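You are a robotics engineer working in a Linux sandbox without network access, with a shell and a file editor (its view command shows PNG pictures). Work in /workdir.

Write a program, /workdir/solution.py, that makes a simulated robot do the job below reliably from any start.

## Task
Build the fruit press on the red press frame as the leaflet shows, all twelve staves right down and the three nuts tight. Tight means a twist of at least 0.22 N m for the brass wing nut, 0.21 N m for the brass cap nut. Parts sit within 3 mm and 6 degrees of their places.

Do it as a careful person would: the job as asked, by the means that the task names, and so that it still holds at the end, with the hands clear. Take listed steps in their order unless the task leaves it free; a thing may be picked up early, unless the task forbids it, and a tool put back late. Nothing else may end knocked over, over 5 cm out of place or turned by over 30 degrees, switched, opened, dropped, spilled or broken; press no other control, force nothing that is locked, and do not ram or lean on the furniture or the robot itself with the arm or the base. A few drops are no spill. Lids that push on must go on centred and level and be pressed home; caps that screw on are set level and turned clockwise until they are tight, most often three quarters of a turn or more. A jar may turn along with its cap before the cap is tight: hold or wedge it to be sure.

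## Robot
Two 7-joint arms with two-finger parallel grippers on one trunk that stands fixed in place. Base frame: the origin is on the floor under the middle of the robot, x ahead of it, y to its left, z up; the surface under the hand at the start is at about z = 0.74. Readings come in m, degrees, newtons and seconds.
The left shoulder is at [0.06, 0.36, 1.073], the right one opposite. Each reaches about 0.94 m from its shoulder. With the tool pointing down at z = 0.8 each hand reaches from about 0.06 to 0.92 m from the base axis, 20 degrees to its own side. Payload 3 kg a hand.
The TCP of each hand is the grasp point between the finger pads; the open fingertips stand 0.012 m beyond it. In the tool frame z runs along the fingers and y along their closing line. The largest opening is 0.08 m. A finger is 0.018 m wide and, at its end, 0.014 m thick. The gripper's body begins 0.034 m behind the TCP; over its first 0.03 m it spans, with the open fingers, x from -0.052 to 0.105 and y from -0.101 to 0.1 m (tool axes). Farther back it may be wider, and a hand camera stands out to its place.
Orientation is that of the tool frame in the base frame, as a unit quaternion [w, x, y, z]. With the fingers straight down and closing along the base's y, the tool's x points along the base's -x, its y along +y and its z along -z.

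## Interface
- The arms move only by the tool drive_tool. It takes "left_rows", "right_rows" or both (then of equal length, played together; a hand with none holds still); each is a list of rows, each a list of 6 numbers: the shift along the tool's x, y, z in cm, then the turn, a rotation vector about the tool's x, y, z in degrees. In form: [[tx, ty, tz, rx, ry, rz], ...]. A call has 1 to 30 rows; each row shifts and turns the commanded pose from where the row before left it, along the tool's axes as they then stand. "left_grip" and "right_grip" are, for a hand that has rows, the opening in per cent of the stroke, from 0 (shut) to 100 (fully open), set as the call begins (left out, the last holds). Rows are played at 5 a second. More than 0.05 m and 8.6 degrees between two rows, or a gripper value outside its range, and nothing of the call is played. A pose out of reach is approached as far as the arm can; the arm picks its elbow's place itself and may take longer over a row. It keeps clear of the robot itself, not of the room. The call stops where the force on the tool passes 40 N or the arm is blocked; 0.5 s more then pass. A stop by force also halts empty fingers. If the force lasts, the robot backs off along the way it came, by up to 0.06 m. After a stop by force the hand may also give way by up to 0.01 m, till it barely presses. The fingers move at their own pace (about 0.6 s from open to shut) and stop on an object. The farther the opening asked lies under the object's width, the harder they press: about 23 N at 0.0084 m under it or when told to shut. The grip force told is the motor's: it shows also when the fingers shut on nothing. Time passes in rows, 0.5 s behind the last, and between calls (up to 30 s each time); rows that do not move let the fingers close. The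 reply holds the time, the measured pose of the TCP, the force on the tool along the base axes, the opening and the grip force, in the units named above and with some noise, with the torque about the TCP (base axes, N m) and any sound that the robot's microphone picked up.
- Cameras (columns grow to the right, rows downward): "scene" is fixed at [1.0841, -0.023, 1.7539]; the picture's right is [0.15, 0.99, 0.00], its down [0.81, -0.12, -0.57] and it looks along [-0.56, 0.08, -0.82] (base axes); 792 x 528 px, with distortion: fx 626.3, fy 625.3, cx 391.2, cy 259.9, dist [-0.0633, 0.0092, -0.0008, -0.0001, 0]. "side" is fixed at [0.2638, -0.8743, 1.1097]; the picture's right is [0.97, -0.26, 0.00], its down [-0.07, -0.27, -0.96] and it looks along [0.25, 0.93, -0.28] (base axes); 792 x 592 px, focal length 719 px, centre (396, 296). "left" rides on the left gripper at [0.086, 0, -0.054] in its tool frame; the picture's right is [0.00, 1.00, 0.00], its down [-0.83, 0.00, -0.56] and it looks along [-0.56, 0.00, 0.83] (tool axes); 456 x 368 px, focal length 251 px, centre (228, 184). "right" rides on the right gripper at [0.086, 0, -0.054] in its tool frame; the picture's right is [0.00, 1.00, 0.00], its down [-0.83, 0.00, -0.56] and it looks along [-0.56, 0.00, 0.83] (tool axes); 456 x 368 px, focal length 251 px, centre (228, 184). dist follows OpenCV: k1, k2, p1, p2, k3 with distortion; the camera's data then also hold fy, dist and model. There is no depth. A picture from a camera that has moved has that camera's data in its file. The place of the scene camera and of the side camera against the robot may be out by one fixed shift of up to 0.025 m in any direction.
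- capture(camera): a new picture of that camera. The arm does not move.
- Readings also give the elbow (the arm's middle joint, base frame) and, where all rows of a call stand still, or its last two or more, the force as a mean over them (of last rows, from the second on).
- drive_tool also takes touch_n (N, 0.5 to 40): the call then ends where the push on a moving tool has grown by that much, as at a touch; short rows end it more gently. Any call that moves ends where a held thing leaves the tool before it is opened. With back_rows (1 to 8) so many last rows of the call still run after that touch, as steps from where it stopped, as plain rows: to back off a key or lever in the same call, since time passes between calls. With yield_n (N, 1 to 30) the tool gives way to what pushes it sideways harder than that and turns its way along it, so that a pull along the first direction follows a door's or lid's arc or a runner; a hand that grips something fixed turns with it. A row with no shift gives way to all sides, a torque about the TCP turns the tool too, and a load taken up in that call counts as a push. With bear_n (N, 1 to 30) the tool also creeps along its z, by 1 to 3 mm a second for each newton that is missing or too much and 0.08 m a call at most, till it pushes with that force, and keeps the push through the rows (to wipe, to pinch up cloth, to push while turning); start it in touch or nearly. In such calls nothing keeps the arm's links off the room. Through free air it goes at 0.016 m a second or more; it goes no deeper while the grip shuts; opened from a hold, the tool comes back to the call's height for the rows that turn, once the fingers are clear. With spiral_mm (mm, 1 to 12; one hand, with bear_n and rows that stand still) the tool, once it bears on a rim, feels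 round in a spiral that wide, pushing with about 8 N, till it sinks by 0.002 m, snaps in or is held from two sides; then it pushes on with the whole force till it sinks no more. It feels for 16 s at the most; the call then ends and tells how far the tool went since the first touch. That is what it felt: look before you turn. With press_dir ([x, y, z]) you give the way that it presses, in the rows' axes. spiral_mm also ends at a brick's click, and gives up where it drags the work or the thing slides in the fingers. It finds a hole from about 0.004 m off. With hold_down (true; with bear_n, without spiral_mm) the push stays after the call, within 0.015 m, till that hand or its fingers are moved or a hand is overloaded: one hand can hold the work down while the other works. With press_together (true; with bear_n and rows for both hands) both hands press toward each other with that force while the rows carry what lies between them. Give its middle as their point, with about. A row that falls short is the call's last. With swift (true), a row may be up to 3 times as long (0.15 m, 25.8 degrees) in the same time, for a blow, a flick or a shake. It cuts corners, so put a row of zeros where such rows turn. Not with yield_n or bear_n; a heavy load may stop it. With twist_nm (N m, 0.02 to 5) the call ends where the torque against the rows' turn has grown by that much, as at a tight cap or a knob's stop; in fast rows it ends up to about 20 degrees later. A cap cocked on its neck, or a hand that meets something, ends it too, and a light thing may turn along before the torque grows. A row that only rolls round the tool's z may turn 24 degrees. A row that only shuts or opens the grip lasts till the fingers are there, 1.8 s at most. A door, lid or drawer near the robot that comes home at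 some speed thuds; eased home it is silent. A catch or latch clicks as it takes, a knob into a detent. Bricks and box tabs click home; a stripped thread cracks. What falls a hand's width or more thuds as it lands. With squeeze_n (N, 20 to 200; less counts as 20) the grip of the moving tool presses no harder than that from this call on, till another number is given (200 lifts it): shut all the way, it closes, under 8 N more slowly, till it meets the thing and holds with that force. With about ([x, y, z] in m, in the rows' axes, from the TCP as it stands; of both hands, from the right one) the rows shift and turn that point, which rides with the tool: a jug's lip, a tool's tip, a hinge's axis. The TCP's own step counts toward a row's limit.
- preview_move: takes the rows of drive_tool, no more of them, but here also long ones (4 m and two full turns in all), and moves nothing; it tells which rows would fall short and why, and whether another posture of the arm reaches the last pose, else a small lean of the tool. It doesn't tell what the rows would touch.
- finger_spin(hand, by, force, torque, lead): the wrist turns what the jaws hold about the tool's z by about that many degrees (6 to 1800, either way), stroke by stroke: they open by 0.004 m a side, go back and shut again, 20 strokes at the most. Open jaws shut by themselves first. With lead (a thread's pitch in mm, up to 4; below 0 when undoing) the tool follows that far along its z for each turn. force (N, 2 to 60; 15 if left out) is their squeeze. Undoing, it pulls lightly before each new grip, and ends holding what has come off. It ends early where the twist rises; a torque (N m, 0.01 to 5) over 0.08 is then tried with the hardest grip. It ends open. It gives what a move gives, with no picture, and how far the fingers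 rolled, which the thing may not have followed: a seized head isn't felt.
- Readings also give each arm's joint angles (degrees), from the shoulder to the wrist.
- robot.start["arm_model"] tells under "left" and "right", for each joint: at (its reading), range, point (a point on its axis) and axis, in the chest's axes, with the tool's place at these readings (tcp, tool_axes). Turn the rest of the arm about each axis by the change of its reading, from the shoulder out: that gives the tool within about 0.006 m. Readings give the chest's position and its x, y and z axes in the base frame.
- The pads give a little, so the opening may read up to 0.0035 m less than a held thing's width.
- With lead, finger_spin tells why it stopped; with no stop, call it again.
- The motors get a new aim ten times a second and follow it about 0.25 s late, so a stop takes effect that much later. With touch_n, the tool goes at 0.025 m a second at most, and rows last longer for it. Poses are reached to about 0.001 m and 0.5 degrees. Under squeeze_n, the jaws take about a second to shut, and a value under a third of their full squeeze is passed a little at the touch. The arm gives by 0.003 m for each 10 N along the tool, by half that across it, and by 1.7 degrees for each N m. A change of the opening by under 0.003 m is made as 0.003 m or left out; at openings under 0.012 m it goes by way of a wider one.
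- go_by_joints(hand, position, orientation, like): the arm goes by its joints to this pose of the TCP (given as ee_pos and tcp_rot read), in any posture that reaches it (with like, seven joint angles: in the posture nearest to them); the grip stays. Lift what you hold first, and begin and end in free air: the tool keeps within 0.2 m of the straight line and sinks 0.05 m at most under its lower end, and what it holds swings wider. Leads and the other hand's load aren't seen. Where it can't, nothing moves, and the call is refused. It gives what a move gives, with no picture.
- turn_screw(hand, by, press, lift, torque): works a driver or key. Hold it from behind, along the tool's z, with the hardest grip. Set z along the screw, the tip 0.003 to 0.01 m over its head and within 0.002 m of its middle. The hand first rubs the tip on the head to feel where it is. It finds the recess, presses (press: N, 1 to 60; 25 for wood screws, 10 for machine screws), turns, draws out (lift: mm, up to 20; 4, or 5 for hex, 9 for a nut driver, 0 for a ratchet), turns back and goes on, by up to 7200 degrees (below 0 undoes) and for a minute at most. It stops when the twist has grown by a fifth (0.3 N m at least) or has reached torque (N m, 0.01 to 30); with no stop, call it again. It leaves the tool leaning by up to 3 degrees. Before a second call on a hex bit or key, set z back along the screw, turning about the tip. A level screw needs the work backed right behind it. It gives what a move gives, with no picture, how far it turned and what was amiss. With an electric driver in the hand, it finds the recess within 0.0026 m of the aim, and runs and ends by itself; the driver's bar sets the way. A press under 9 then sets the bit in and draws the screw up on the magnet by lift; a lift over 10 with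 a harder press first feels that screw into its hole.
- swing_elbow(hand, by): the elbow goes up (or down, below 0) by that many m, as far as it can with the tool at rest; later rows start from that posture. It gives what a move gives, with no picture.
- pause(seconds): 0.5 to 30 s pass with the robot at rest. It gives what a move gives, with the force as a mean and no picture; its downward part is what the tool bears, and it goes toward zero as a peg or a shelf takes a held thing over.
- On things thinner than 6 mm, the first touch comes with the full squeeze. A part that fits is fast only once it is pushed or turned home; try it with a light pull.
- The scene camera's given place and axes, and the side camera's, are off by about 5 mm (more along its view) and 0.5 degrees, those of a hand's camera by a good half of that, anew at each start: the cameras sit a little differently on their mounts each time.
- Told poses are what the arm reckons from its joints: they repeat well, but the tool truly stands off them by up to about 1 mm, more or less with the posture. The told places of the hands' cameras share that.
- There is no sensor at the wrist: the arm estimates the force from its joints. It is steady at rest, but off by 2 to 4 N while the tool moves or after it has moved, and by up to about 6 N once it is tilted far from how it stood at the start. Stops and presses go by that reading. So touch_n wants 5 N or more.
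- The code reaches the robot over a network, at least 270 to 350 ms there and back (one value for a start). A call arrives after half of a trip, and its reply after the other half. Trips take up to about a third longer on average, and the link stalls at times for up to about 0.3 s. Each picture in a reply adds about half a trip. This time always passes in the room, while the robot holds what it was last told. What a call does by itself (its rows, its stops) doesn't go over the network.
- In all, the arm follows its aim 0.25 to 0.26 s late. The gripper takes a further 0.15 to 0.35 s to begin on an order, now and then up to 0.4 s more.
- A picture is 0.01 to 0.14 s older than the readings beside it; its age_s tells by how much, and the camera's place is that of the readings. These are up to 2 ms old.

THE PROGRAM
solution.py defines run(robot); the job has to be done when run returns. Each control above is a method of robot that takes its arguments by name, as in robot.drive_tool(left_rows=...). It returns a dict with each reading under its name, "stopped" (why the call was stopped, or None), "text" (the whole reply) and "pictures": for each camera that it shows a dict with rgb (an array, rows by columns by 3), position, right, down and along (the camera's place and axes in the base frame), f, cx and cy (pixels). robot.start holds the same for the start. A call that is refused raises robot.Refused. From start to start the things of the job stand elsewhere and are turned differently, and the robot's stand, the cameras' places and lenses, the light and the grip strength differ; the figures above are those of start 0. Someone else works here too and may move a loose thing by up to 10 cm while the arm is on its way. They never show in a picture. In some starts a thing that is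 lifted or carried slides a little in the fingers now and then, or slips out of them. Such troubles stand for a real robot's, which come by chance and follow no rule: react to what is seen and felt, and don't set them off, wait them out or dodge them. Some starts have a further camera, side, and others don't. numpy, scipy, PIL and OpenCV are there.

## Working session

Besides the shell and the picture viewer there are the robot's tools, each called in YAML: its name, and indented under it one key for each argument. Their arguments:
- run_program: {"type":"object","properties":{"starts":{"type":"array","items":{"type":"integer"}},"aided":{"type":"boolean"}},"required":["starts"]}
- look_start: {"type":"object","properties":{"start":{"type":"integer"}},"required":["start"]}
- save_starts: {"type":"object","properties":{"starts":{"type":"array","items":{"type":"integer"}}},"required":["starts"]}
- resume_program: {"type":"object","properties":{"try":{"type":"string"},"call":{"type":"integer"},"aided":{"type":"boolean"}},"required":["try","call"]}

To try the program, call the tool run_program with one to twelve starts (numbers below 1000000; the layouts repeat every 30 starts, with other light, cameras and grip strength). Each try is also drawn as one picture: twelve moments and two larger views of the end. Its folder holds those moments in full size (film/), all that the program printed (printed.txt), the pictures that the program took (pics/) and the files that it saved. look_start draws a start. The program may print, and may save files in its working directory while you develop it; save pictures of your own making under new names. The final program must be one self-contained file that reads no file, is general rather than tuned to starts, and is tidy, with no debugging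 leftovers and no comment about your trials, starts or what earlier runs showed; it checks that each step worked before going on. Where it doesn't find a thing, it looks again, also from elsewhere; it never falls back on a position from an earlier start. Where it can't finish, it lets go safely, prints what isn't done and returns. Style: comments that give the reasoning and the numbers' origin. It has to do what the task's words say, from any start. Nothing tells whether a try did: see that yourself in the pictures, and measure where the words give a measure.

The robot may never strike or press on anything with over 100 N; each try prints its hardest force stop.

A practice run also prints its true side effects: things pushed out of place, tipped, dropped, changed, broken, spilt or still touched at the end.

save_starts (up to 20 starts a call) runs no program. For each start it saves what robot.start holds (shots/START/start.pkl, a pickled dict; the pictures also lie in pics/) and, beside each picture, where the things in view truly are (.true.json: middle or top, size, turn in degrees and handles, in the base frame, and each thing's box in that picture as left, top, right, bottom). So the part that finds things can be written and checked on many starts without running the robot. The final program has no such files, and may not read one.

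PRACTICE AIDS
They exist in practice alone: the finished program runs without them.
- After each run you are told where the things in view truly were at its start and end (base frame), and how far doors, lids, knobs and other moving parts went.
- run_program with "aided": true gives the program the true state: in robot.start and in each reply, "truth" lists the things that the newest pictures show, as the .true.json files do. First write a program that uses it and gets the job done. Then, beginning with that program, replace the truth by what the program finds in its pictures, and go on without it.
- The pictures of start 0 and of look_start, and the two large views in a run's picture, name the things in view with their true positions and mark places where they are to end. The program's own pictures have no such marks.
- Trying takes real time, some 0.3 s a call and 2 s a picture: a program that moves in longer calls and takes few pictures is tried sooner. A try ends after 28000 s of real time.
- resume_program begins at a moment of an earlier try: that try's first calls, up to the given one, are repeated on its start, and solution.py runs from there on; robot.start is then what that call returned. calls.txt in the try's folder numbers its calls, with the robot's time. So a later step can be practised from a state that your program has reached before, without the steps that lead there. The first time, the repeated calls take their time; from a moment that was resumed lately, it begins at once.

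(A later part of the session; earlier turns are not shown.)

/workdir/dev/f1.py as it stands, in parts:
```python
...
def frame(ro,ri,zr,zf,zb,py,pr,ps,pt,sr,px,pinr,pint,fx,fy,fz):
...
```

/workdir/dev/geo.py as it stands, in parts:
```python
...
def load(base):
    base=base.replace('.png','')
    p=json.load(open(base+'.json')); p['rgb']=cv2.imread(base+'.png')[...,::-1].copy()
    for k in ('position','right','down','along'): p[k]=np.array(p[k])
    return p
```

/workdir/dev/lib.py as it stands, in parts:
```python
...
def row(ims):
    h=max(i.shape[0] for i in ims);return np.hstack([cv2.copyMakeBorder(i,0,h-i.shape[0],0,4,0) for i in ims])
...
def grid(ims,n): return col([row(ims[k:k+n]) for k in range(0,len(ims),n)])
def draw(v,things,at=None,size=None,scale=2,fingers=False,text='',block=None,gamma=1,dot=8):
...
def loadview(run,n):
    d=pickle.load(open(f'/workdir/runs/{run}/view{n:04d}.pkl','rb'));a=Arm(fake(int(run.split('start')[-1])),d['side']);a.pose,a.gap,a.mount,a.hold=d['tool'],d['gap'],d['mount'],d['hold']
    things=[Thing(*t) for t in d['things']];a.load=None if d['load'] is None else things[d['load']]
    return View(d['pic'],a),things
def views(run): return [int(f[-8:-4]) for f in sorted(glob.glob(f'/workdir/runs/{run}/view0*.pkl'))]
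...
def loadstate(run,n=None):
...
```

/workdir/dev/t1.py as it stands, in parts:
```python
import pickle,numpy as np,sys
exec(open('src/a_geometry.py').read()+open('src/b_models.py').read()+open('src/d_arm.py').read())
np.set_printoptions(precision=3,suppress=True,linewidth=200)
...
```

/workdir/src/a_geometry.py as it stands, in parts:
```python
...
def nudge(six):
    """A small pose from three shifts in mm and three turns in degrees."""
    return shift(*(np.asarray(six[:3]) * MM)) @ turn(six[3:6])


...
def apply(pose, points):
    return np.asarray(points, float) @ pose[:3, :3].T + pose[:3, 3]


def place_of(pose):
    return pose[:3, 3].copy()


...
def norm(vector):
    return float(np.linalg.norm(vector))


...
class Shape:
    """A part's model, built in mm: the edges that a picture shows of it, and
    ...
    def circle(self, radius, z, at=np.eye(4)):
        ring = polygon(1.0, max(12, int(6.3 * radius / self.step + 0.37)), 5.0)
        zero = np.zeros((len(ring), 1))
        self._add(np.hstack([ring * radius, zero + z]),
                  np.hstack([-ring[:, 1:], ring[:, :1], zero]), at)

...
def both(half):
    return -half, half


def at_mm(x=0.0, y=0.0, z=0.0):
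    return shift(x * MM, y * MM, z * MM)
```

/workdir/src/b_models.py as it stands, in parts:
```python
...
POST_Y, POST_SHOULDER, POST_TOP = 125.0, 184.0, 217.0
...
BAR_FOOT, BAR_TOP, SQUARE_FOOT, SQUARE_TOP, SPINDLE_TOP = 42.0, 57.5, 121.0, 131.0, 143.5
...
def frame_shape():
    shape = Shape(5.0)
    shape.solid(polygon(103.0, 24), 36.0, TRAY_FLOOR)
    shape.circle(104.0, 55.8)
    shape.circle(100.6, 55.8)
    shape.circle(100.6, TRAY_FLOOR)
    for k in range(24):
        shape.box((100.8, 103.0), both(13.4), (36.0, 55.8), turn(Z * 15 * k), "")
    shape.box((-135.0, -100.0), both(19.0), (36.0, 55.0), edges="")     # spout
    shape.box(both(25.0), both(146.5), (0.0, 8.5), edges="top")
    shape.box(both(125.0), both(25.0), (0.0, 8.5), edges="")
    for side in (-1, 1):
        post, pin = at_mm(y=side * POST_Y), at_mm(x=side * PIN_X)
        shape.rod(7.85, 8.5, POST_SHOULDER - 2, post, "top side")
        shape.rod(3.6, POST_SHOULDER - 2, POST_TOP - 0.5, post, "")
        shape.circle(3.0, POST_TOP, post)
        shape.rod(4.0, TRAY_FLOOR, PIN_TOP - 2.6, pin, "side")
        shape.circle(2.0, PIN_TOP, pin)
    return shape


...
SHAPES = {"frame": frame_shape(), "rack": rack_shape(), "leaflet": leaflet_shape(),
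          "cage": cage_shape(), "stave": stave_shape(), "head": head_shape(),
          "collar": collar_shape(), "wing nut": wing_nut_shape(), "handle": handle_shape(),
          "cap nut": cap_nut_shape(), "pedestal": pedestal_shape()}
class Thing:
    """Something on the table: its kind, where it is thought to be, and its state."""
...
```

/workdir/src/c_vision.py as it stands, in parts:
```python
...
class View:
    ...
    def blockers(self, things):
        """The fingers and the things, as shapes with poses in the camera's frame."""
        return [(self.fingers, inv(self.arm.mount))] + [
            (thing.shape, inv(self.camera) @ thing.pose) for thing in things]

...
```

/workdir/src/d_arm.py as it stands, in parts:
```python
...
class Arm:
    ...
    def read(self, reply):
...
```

View /workdir/v/s.png

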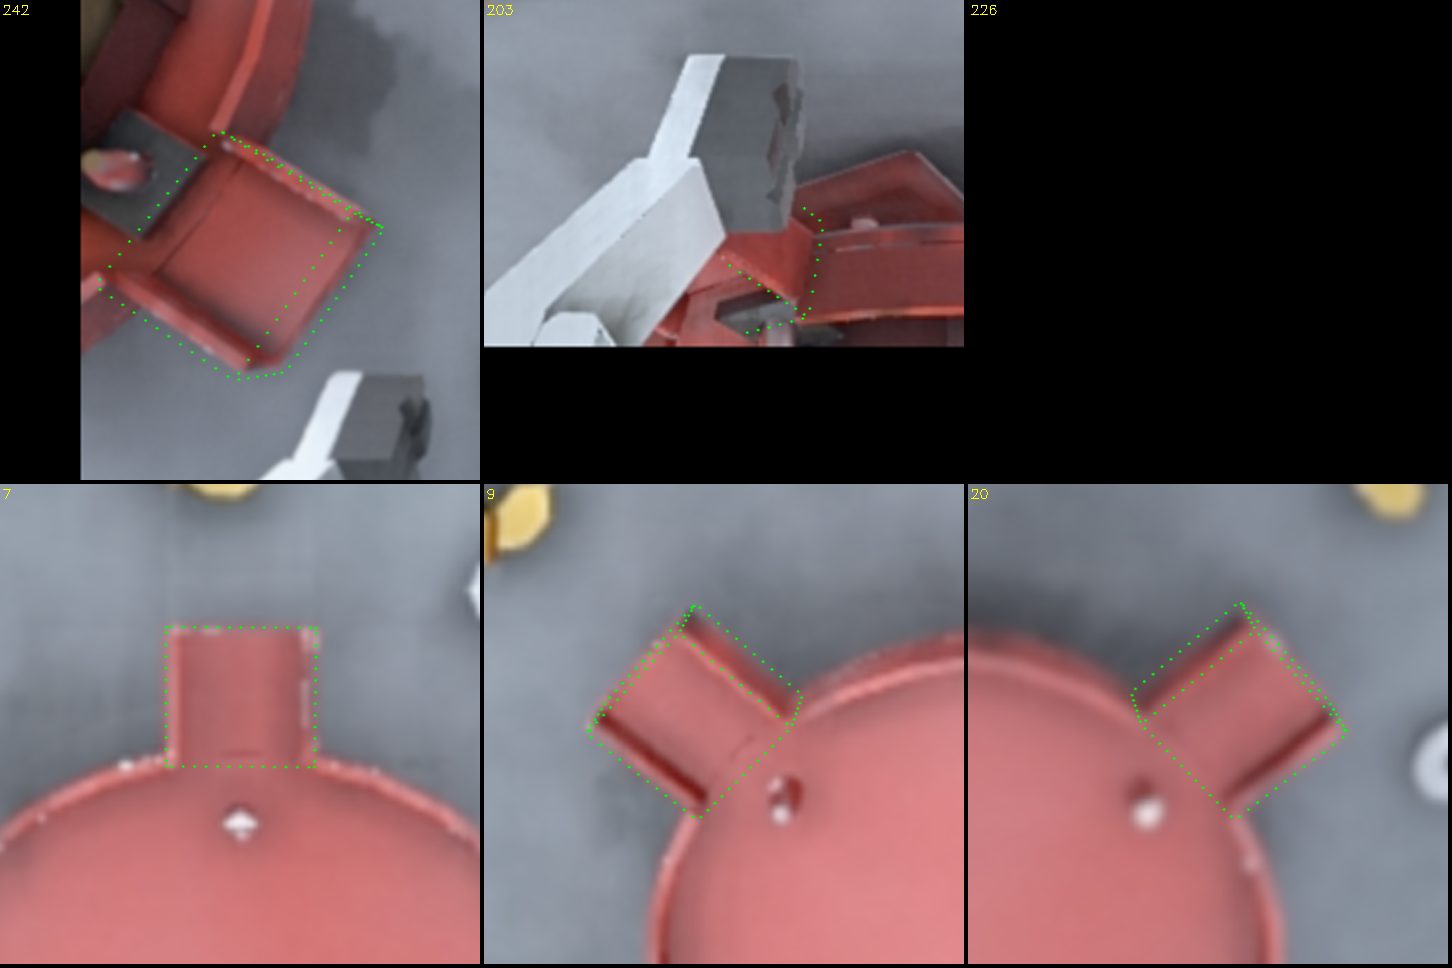

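```bash
cd /workdir; python3 - <<'E'
exec(open('/workdir/dev/lib.py').read())
s=loadstate('012_start10',240)
V=[]
for run,n in [('012_start10',242)]+[('009_start10',k) for k in views('009_start10') if k<=22]:
    v,T=loadview(run,n);v.arm.mount=s.arms[v.arm.side=='right'].mount;V.append(v)
def line(a,b):
    sh=Shape(2.0);sh.line(a,b);return sh
for name,sh in (('top out +',line((-133,18,53),(-106,18,53))),('top out -',line((-133,-18,53),(-106,-18,53))),('lip',line((-135,-14,44),(-135,14,44)))):
    f=Fit([(v,sh,lambda x,v=v:inv(v.camera)@s.frame.pose@nudge(x),v.blockers([])) for v in V],[3,3,3,.01,8,.01],(3,2,1.5));print(name,f.x,f.doubt,f.match)
ims=[]
for n in (20,15,25):
    im=cv2.imread(f'shots/{n}/pics/000_side.png') if os.path.exists(f'shots/{n}/pics/000_side.png') else None
    print(n,im is not None)
im=cv2.imread('start0/pics/000_side.png');d=pickle.load(open('shots/0/start.pkl','rb'));im=d['pictures']['side']['rgb'][...,::-1]
v=V[0];sp=Shape(3.0);sp.box((-135,-100),both(18),(41,52.5));SHAPES['sp']=sp
at=apply(s.frame.pose,(-.115,0,.04))
cv2.imwrite('v/s.png',row([cv2.resize(im[200:400,270:560],None,fx=3,fy=3,interpolation=cv2.INTER_CUBIC),draw(v,[Thing('sp',s.frame.pose)],at=at,size=(150,150),scale=4,dot=8,gamma=.7)]))
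E
```

```text
top out + [ 0.007  0.547 -1.176 -0.    -0.17  -0.   ] [3.    0.077 1.77  0.01  0.847 0.01 ] 0.5822435875328854
top out - [-0.001 -0.726  0.031  0.    -1.715 -0.   ] [3.    0.111 2.388 0.01  1.143 0.01 ] 0.7401587090201165
lip [-0.221  0.     0.095 -0.     0.366 -0.   ] [0.944 3.    2.815 0.01  1.199 0.01 ] 0.7340481429464486
20 True
15 True
25 True
```

View /workdir/v/s.png

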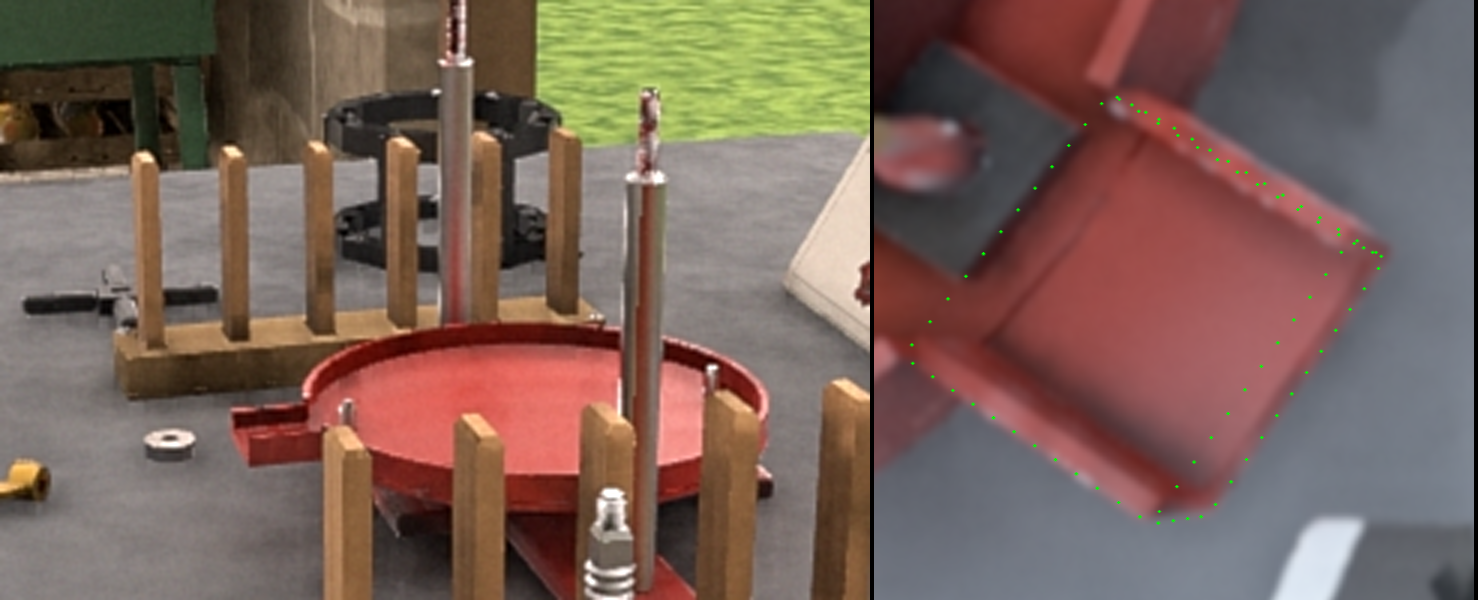

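```bash
cd /workdir; python3 - <<'E'
exec(open('/workdir/dev/lib.py').read())
p=pickle.load(open('shots/0/start.pkl','rb'))['pictures']['side']
def bp(u,v,z):
    u,v=u/3+270,v/3+200;d=np.array(p['along'])+np.array(p['right'])*(u-p['cx'])/p['f']+np.array(p['down'])*(v-p['cy'])/p['f'];o=np.array(p['position']);return o+d*(z-o[2])/d[2]
ref=bp(170,438,.748)-(.402,.109,.748);print(ref)
for uv,z in (((398,536),.74),((372,505),.74),((773,497),.74),((650,590),.7485)): print(uv,(bp(*uv,z)-ref-(.55,0,.74))*1000)
E
```

```text
[ 0.016 -0.009  0.   ]
(398, 536) [-68.546 -18.048   0.   ]
(372, 505) [-70.401  19.845   0.   ]
(773, 497) [110.196 -18.002   0.   ]
(650, 590) [   9.689 -117.56     8.5  ]
```

```bash
cd /workdir; python3 - <<'E'
s=open('src/b_models.py').read()
s=s.replace('shape.box((-135.0, -100.0), both(19.0), (36.0, 55.0), edges="")     # spout','shape.box((-135.5, -100.0), both(18.7), (39.0, 53.5), edges="")     # spout')
s=s.replace('shape.box(both(125.0), both(25.0), (0.0, 8.5), edges="")','shape.box((-72.0, 112.0), both(20.0), (0.0, 8.5), edges="")')
open('src/b_models.py','w').write(s)
E
cat > dev/t11.py <<'E'
exec(open('/workdir/dev/lib.py').read())
def stud(r=3.6):
    sh=Shape(1.0);sh.circle(3.0,0);sh.rod(r,-16,-1.5,edges='side');return sh
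SHAPES['stud']=stud()
ims=[]
for run,n,kinds in (('012_start10',196,['frame']),('012_start10',208,['head']),('012_start10',220,['head']),('017_start10',247,['collar']),('013_start10',248,['collar']),('019_start10',248,['head']),('019_start10',263,['handle']),('011_start2',195,['frame'])):
    v,T=loadview(run,n);L=v.arm.load;F=T[2]
    studs=[Thing('stud',F.pose@at_mm(0,y,POST_TOP)) for y in (125,-125)]+[Thing('stud',[t for t in T if t.kind=='head'][0].pose@at_mm(z=SPINDLE_TOP))]
    for t in T:
        if t.kind=='collar' and t.state!='loose': t.pose=F.pose@at_mm(0,125*np.sign(t.pose[1,3]),199.5)
    near=min(studs,key=lambda t:norm(place_of(t.pose)-place_of(L.pose)))
    G=[t for t in T if t.kind in kinds and t.state!='loose']
    for name,g in (('stud',studs[:2] if L.kind=='head' else [near]),('guide',G)):
        f=Fit([(v,t.shape,lambda x,t=t:inv(v.camera)@at_mm(*x)@t.pose,v.blockers([o for o in T if o is not t and (t.kind!='stud' or o.kind not in('frame','head'))])) for t in g],(1.5,1.5,.5),(5,3,2,1.5))
        print(run,n,L.kind,name,f.x,f.doubt,round(f.match,2),f.count)
    ims.append(draw(v,studs+G+[L],at=place_of(near.pose),size=(110,110),scale=3.4,text=str(n),dot=5,block=[L]))
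cv2.imwrite('v/s.png',grid(ims,4))
E
python3 dev/t11.py
```

```text
012_start10 196 head stud [-0.437  0.137  0.088] [0.107 0.166 0.324] 0.22 94
012_start10 196 head guide [-0.547 -0.642 -0.327] [0.048 0.049 0.17 ] 0.8 367
012_start10 208 collar stud [-0.396  0.185  0.255] [0.059 0.451 0.454] 0.74 47
012_start10 208 collar guide [-0.85  -0.208  0.271] [0.038 0.11  0.191] 0.79 82
012_start10 220 collar stud [ 0.486 -0.685  0.122] [0.071 0.465 0.454] 0.59 47
012_start10 220 collar guide [ 0.048 -0.356 -0.435] [0.043 0.122 0.195] 0.7 86
017_start10 247 wing nut stud [ 0.558 -0.096  0.251] [0.079 0.485 0.457] 0.7 35
017_start10 247 wing nut guide [ 1.051 -0.678  1.4  ] [0.049 0.234 0.265] 0.74 97
013_start10 248 wing nut stud [ 0.049 -0.345  0.216] [0.072 0.476 0.455] 0.75 35
013_start10 248 wing nut guide [ 1.118 -0.841  1.408] [0.049 0.233 0.257] 0.71 97
019_start10 248 handle stud [ 0.326 -0.039  0.193] [0.347 0.347 0.457] 0.5 43
019_start10 248 handle guide [-0.166  0.144  0.482] [0.055 0.075 0.149] 0.79 332
019_start10 263 cap nut stud [-0.191  0.885  0.262] [0.09  0.46  0.463] 0.59 35
019_start10 263 cap nut guide [-0.106  0.363 -0.462] [0.042 0.231 0.281] 0.62 178
011_start2 195 head stud [-0.387 -0.053  0.168] [0.088 0.129 0.395] 0.32 94
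011_start2 195 head guide [ 0.091 -0.054 -0.364] [0.047 0.052 0.17 ] 0.79 396
```

View /workdir/v/s.png

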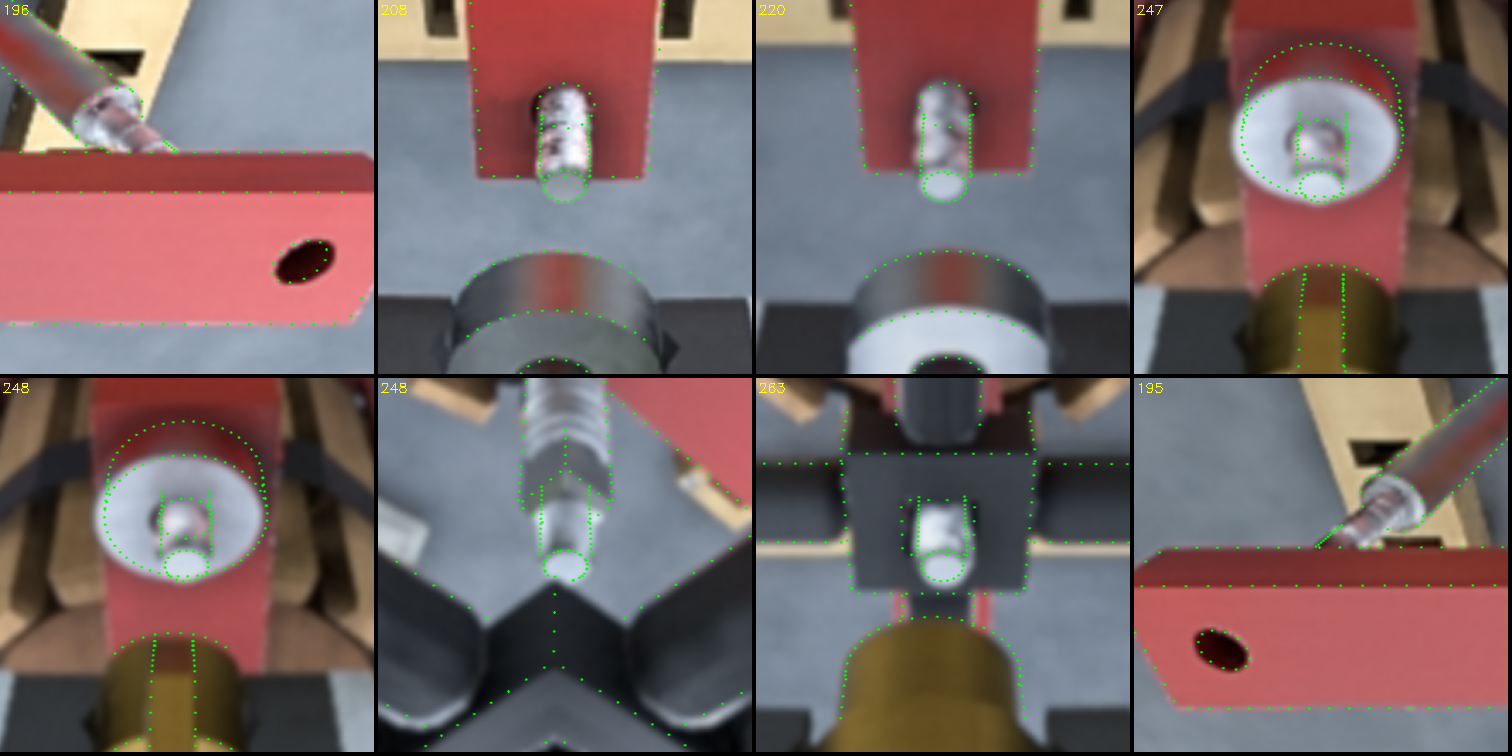

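```bash
cd /workdir; ls; wc -l src/*.py dev/*.py
```

```text
dev
pics
runs
shots
solution.py
src
start0
v
   218 src/a_geometry.py
   247 src/b_models.py
   334 src/c_vision.py
   166 src/d_arm.py
   175 src/e_bench.py
   161 src/f_hands.py
    83 src/g_press.py
    52 dev/ba.py
    44 dev/base.py
    13 dev/crop.py
    29 dev/ex1.py
    20 dev/ex2.py
    20 dev/ex3.py
    42 dev/ex4.py
    17 dev/ex5.py
    20 dev/ex6.py
    26 dev/f1.py
    39 dev/f2.py
    19 dev/f3.py
    52 dev/f4.py
     8 dev/f5.py
    28 dev/geo.py
    44 dev/harness.py
    34 dev/layouts.py
    54 dev/lib.py
    42 dev/m1.py
    24 dev/ortho.py
    75 dev/sfit.py
    14 dev/sheet.py
     6 dev/show.py
     9 dev/t1.py
    12 dev/t10.py
    17 dev/t11.py
    23 dev/t2.py
     6 dev/t3.py
    29 dev/t4.py
    17 dev/t5.py
     6 dev/t6.py
     5 dev/t7.py
    16 dev/t8.py
    29 dev/t9.py
     6 dev/zoom.py
  2281 total
```

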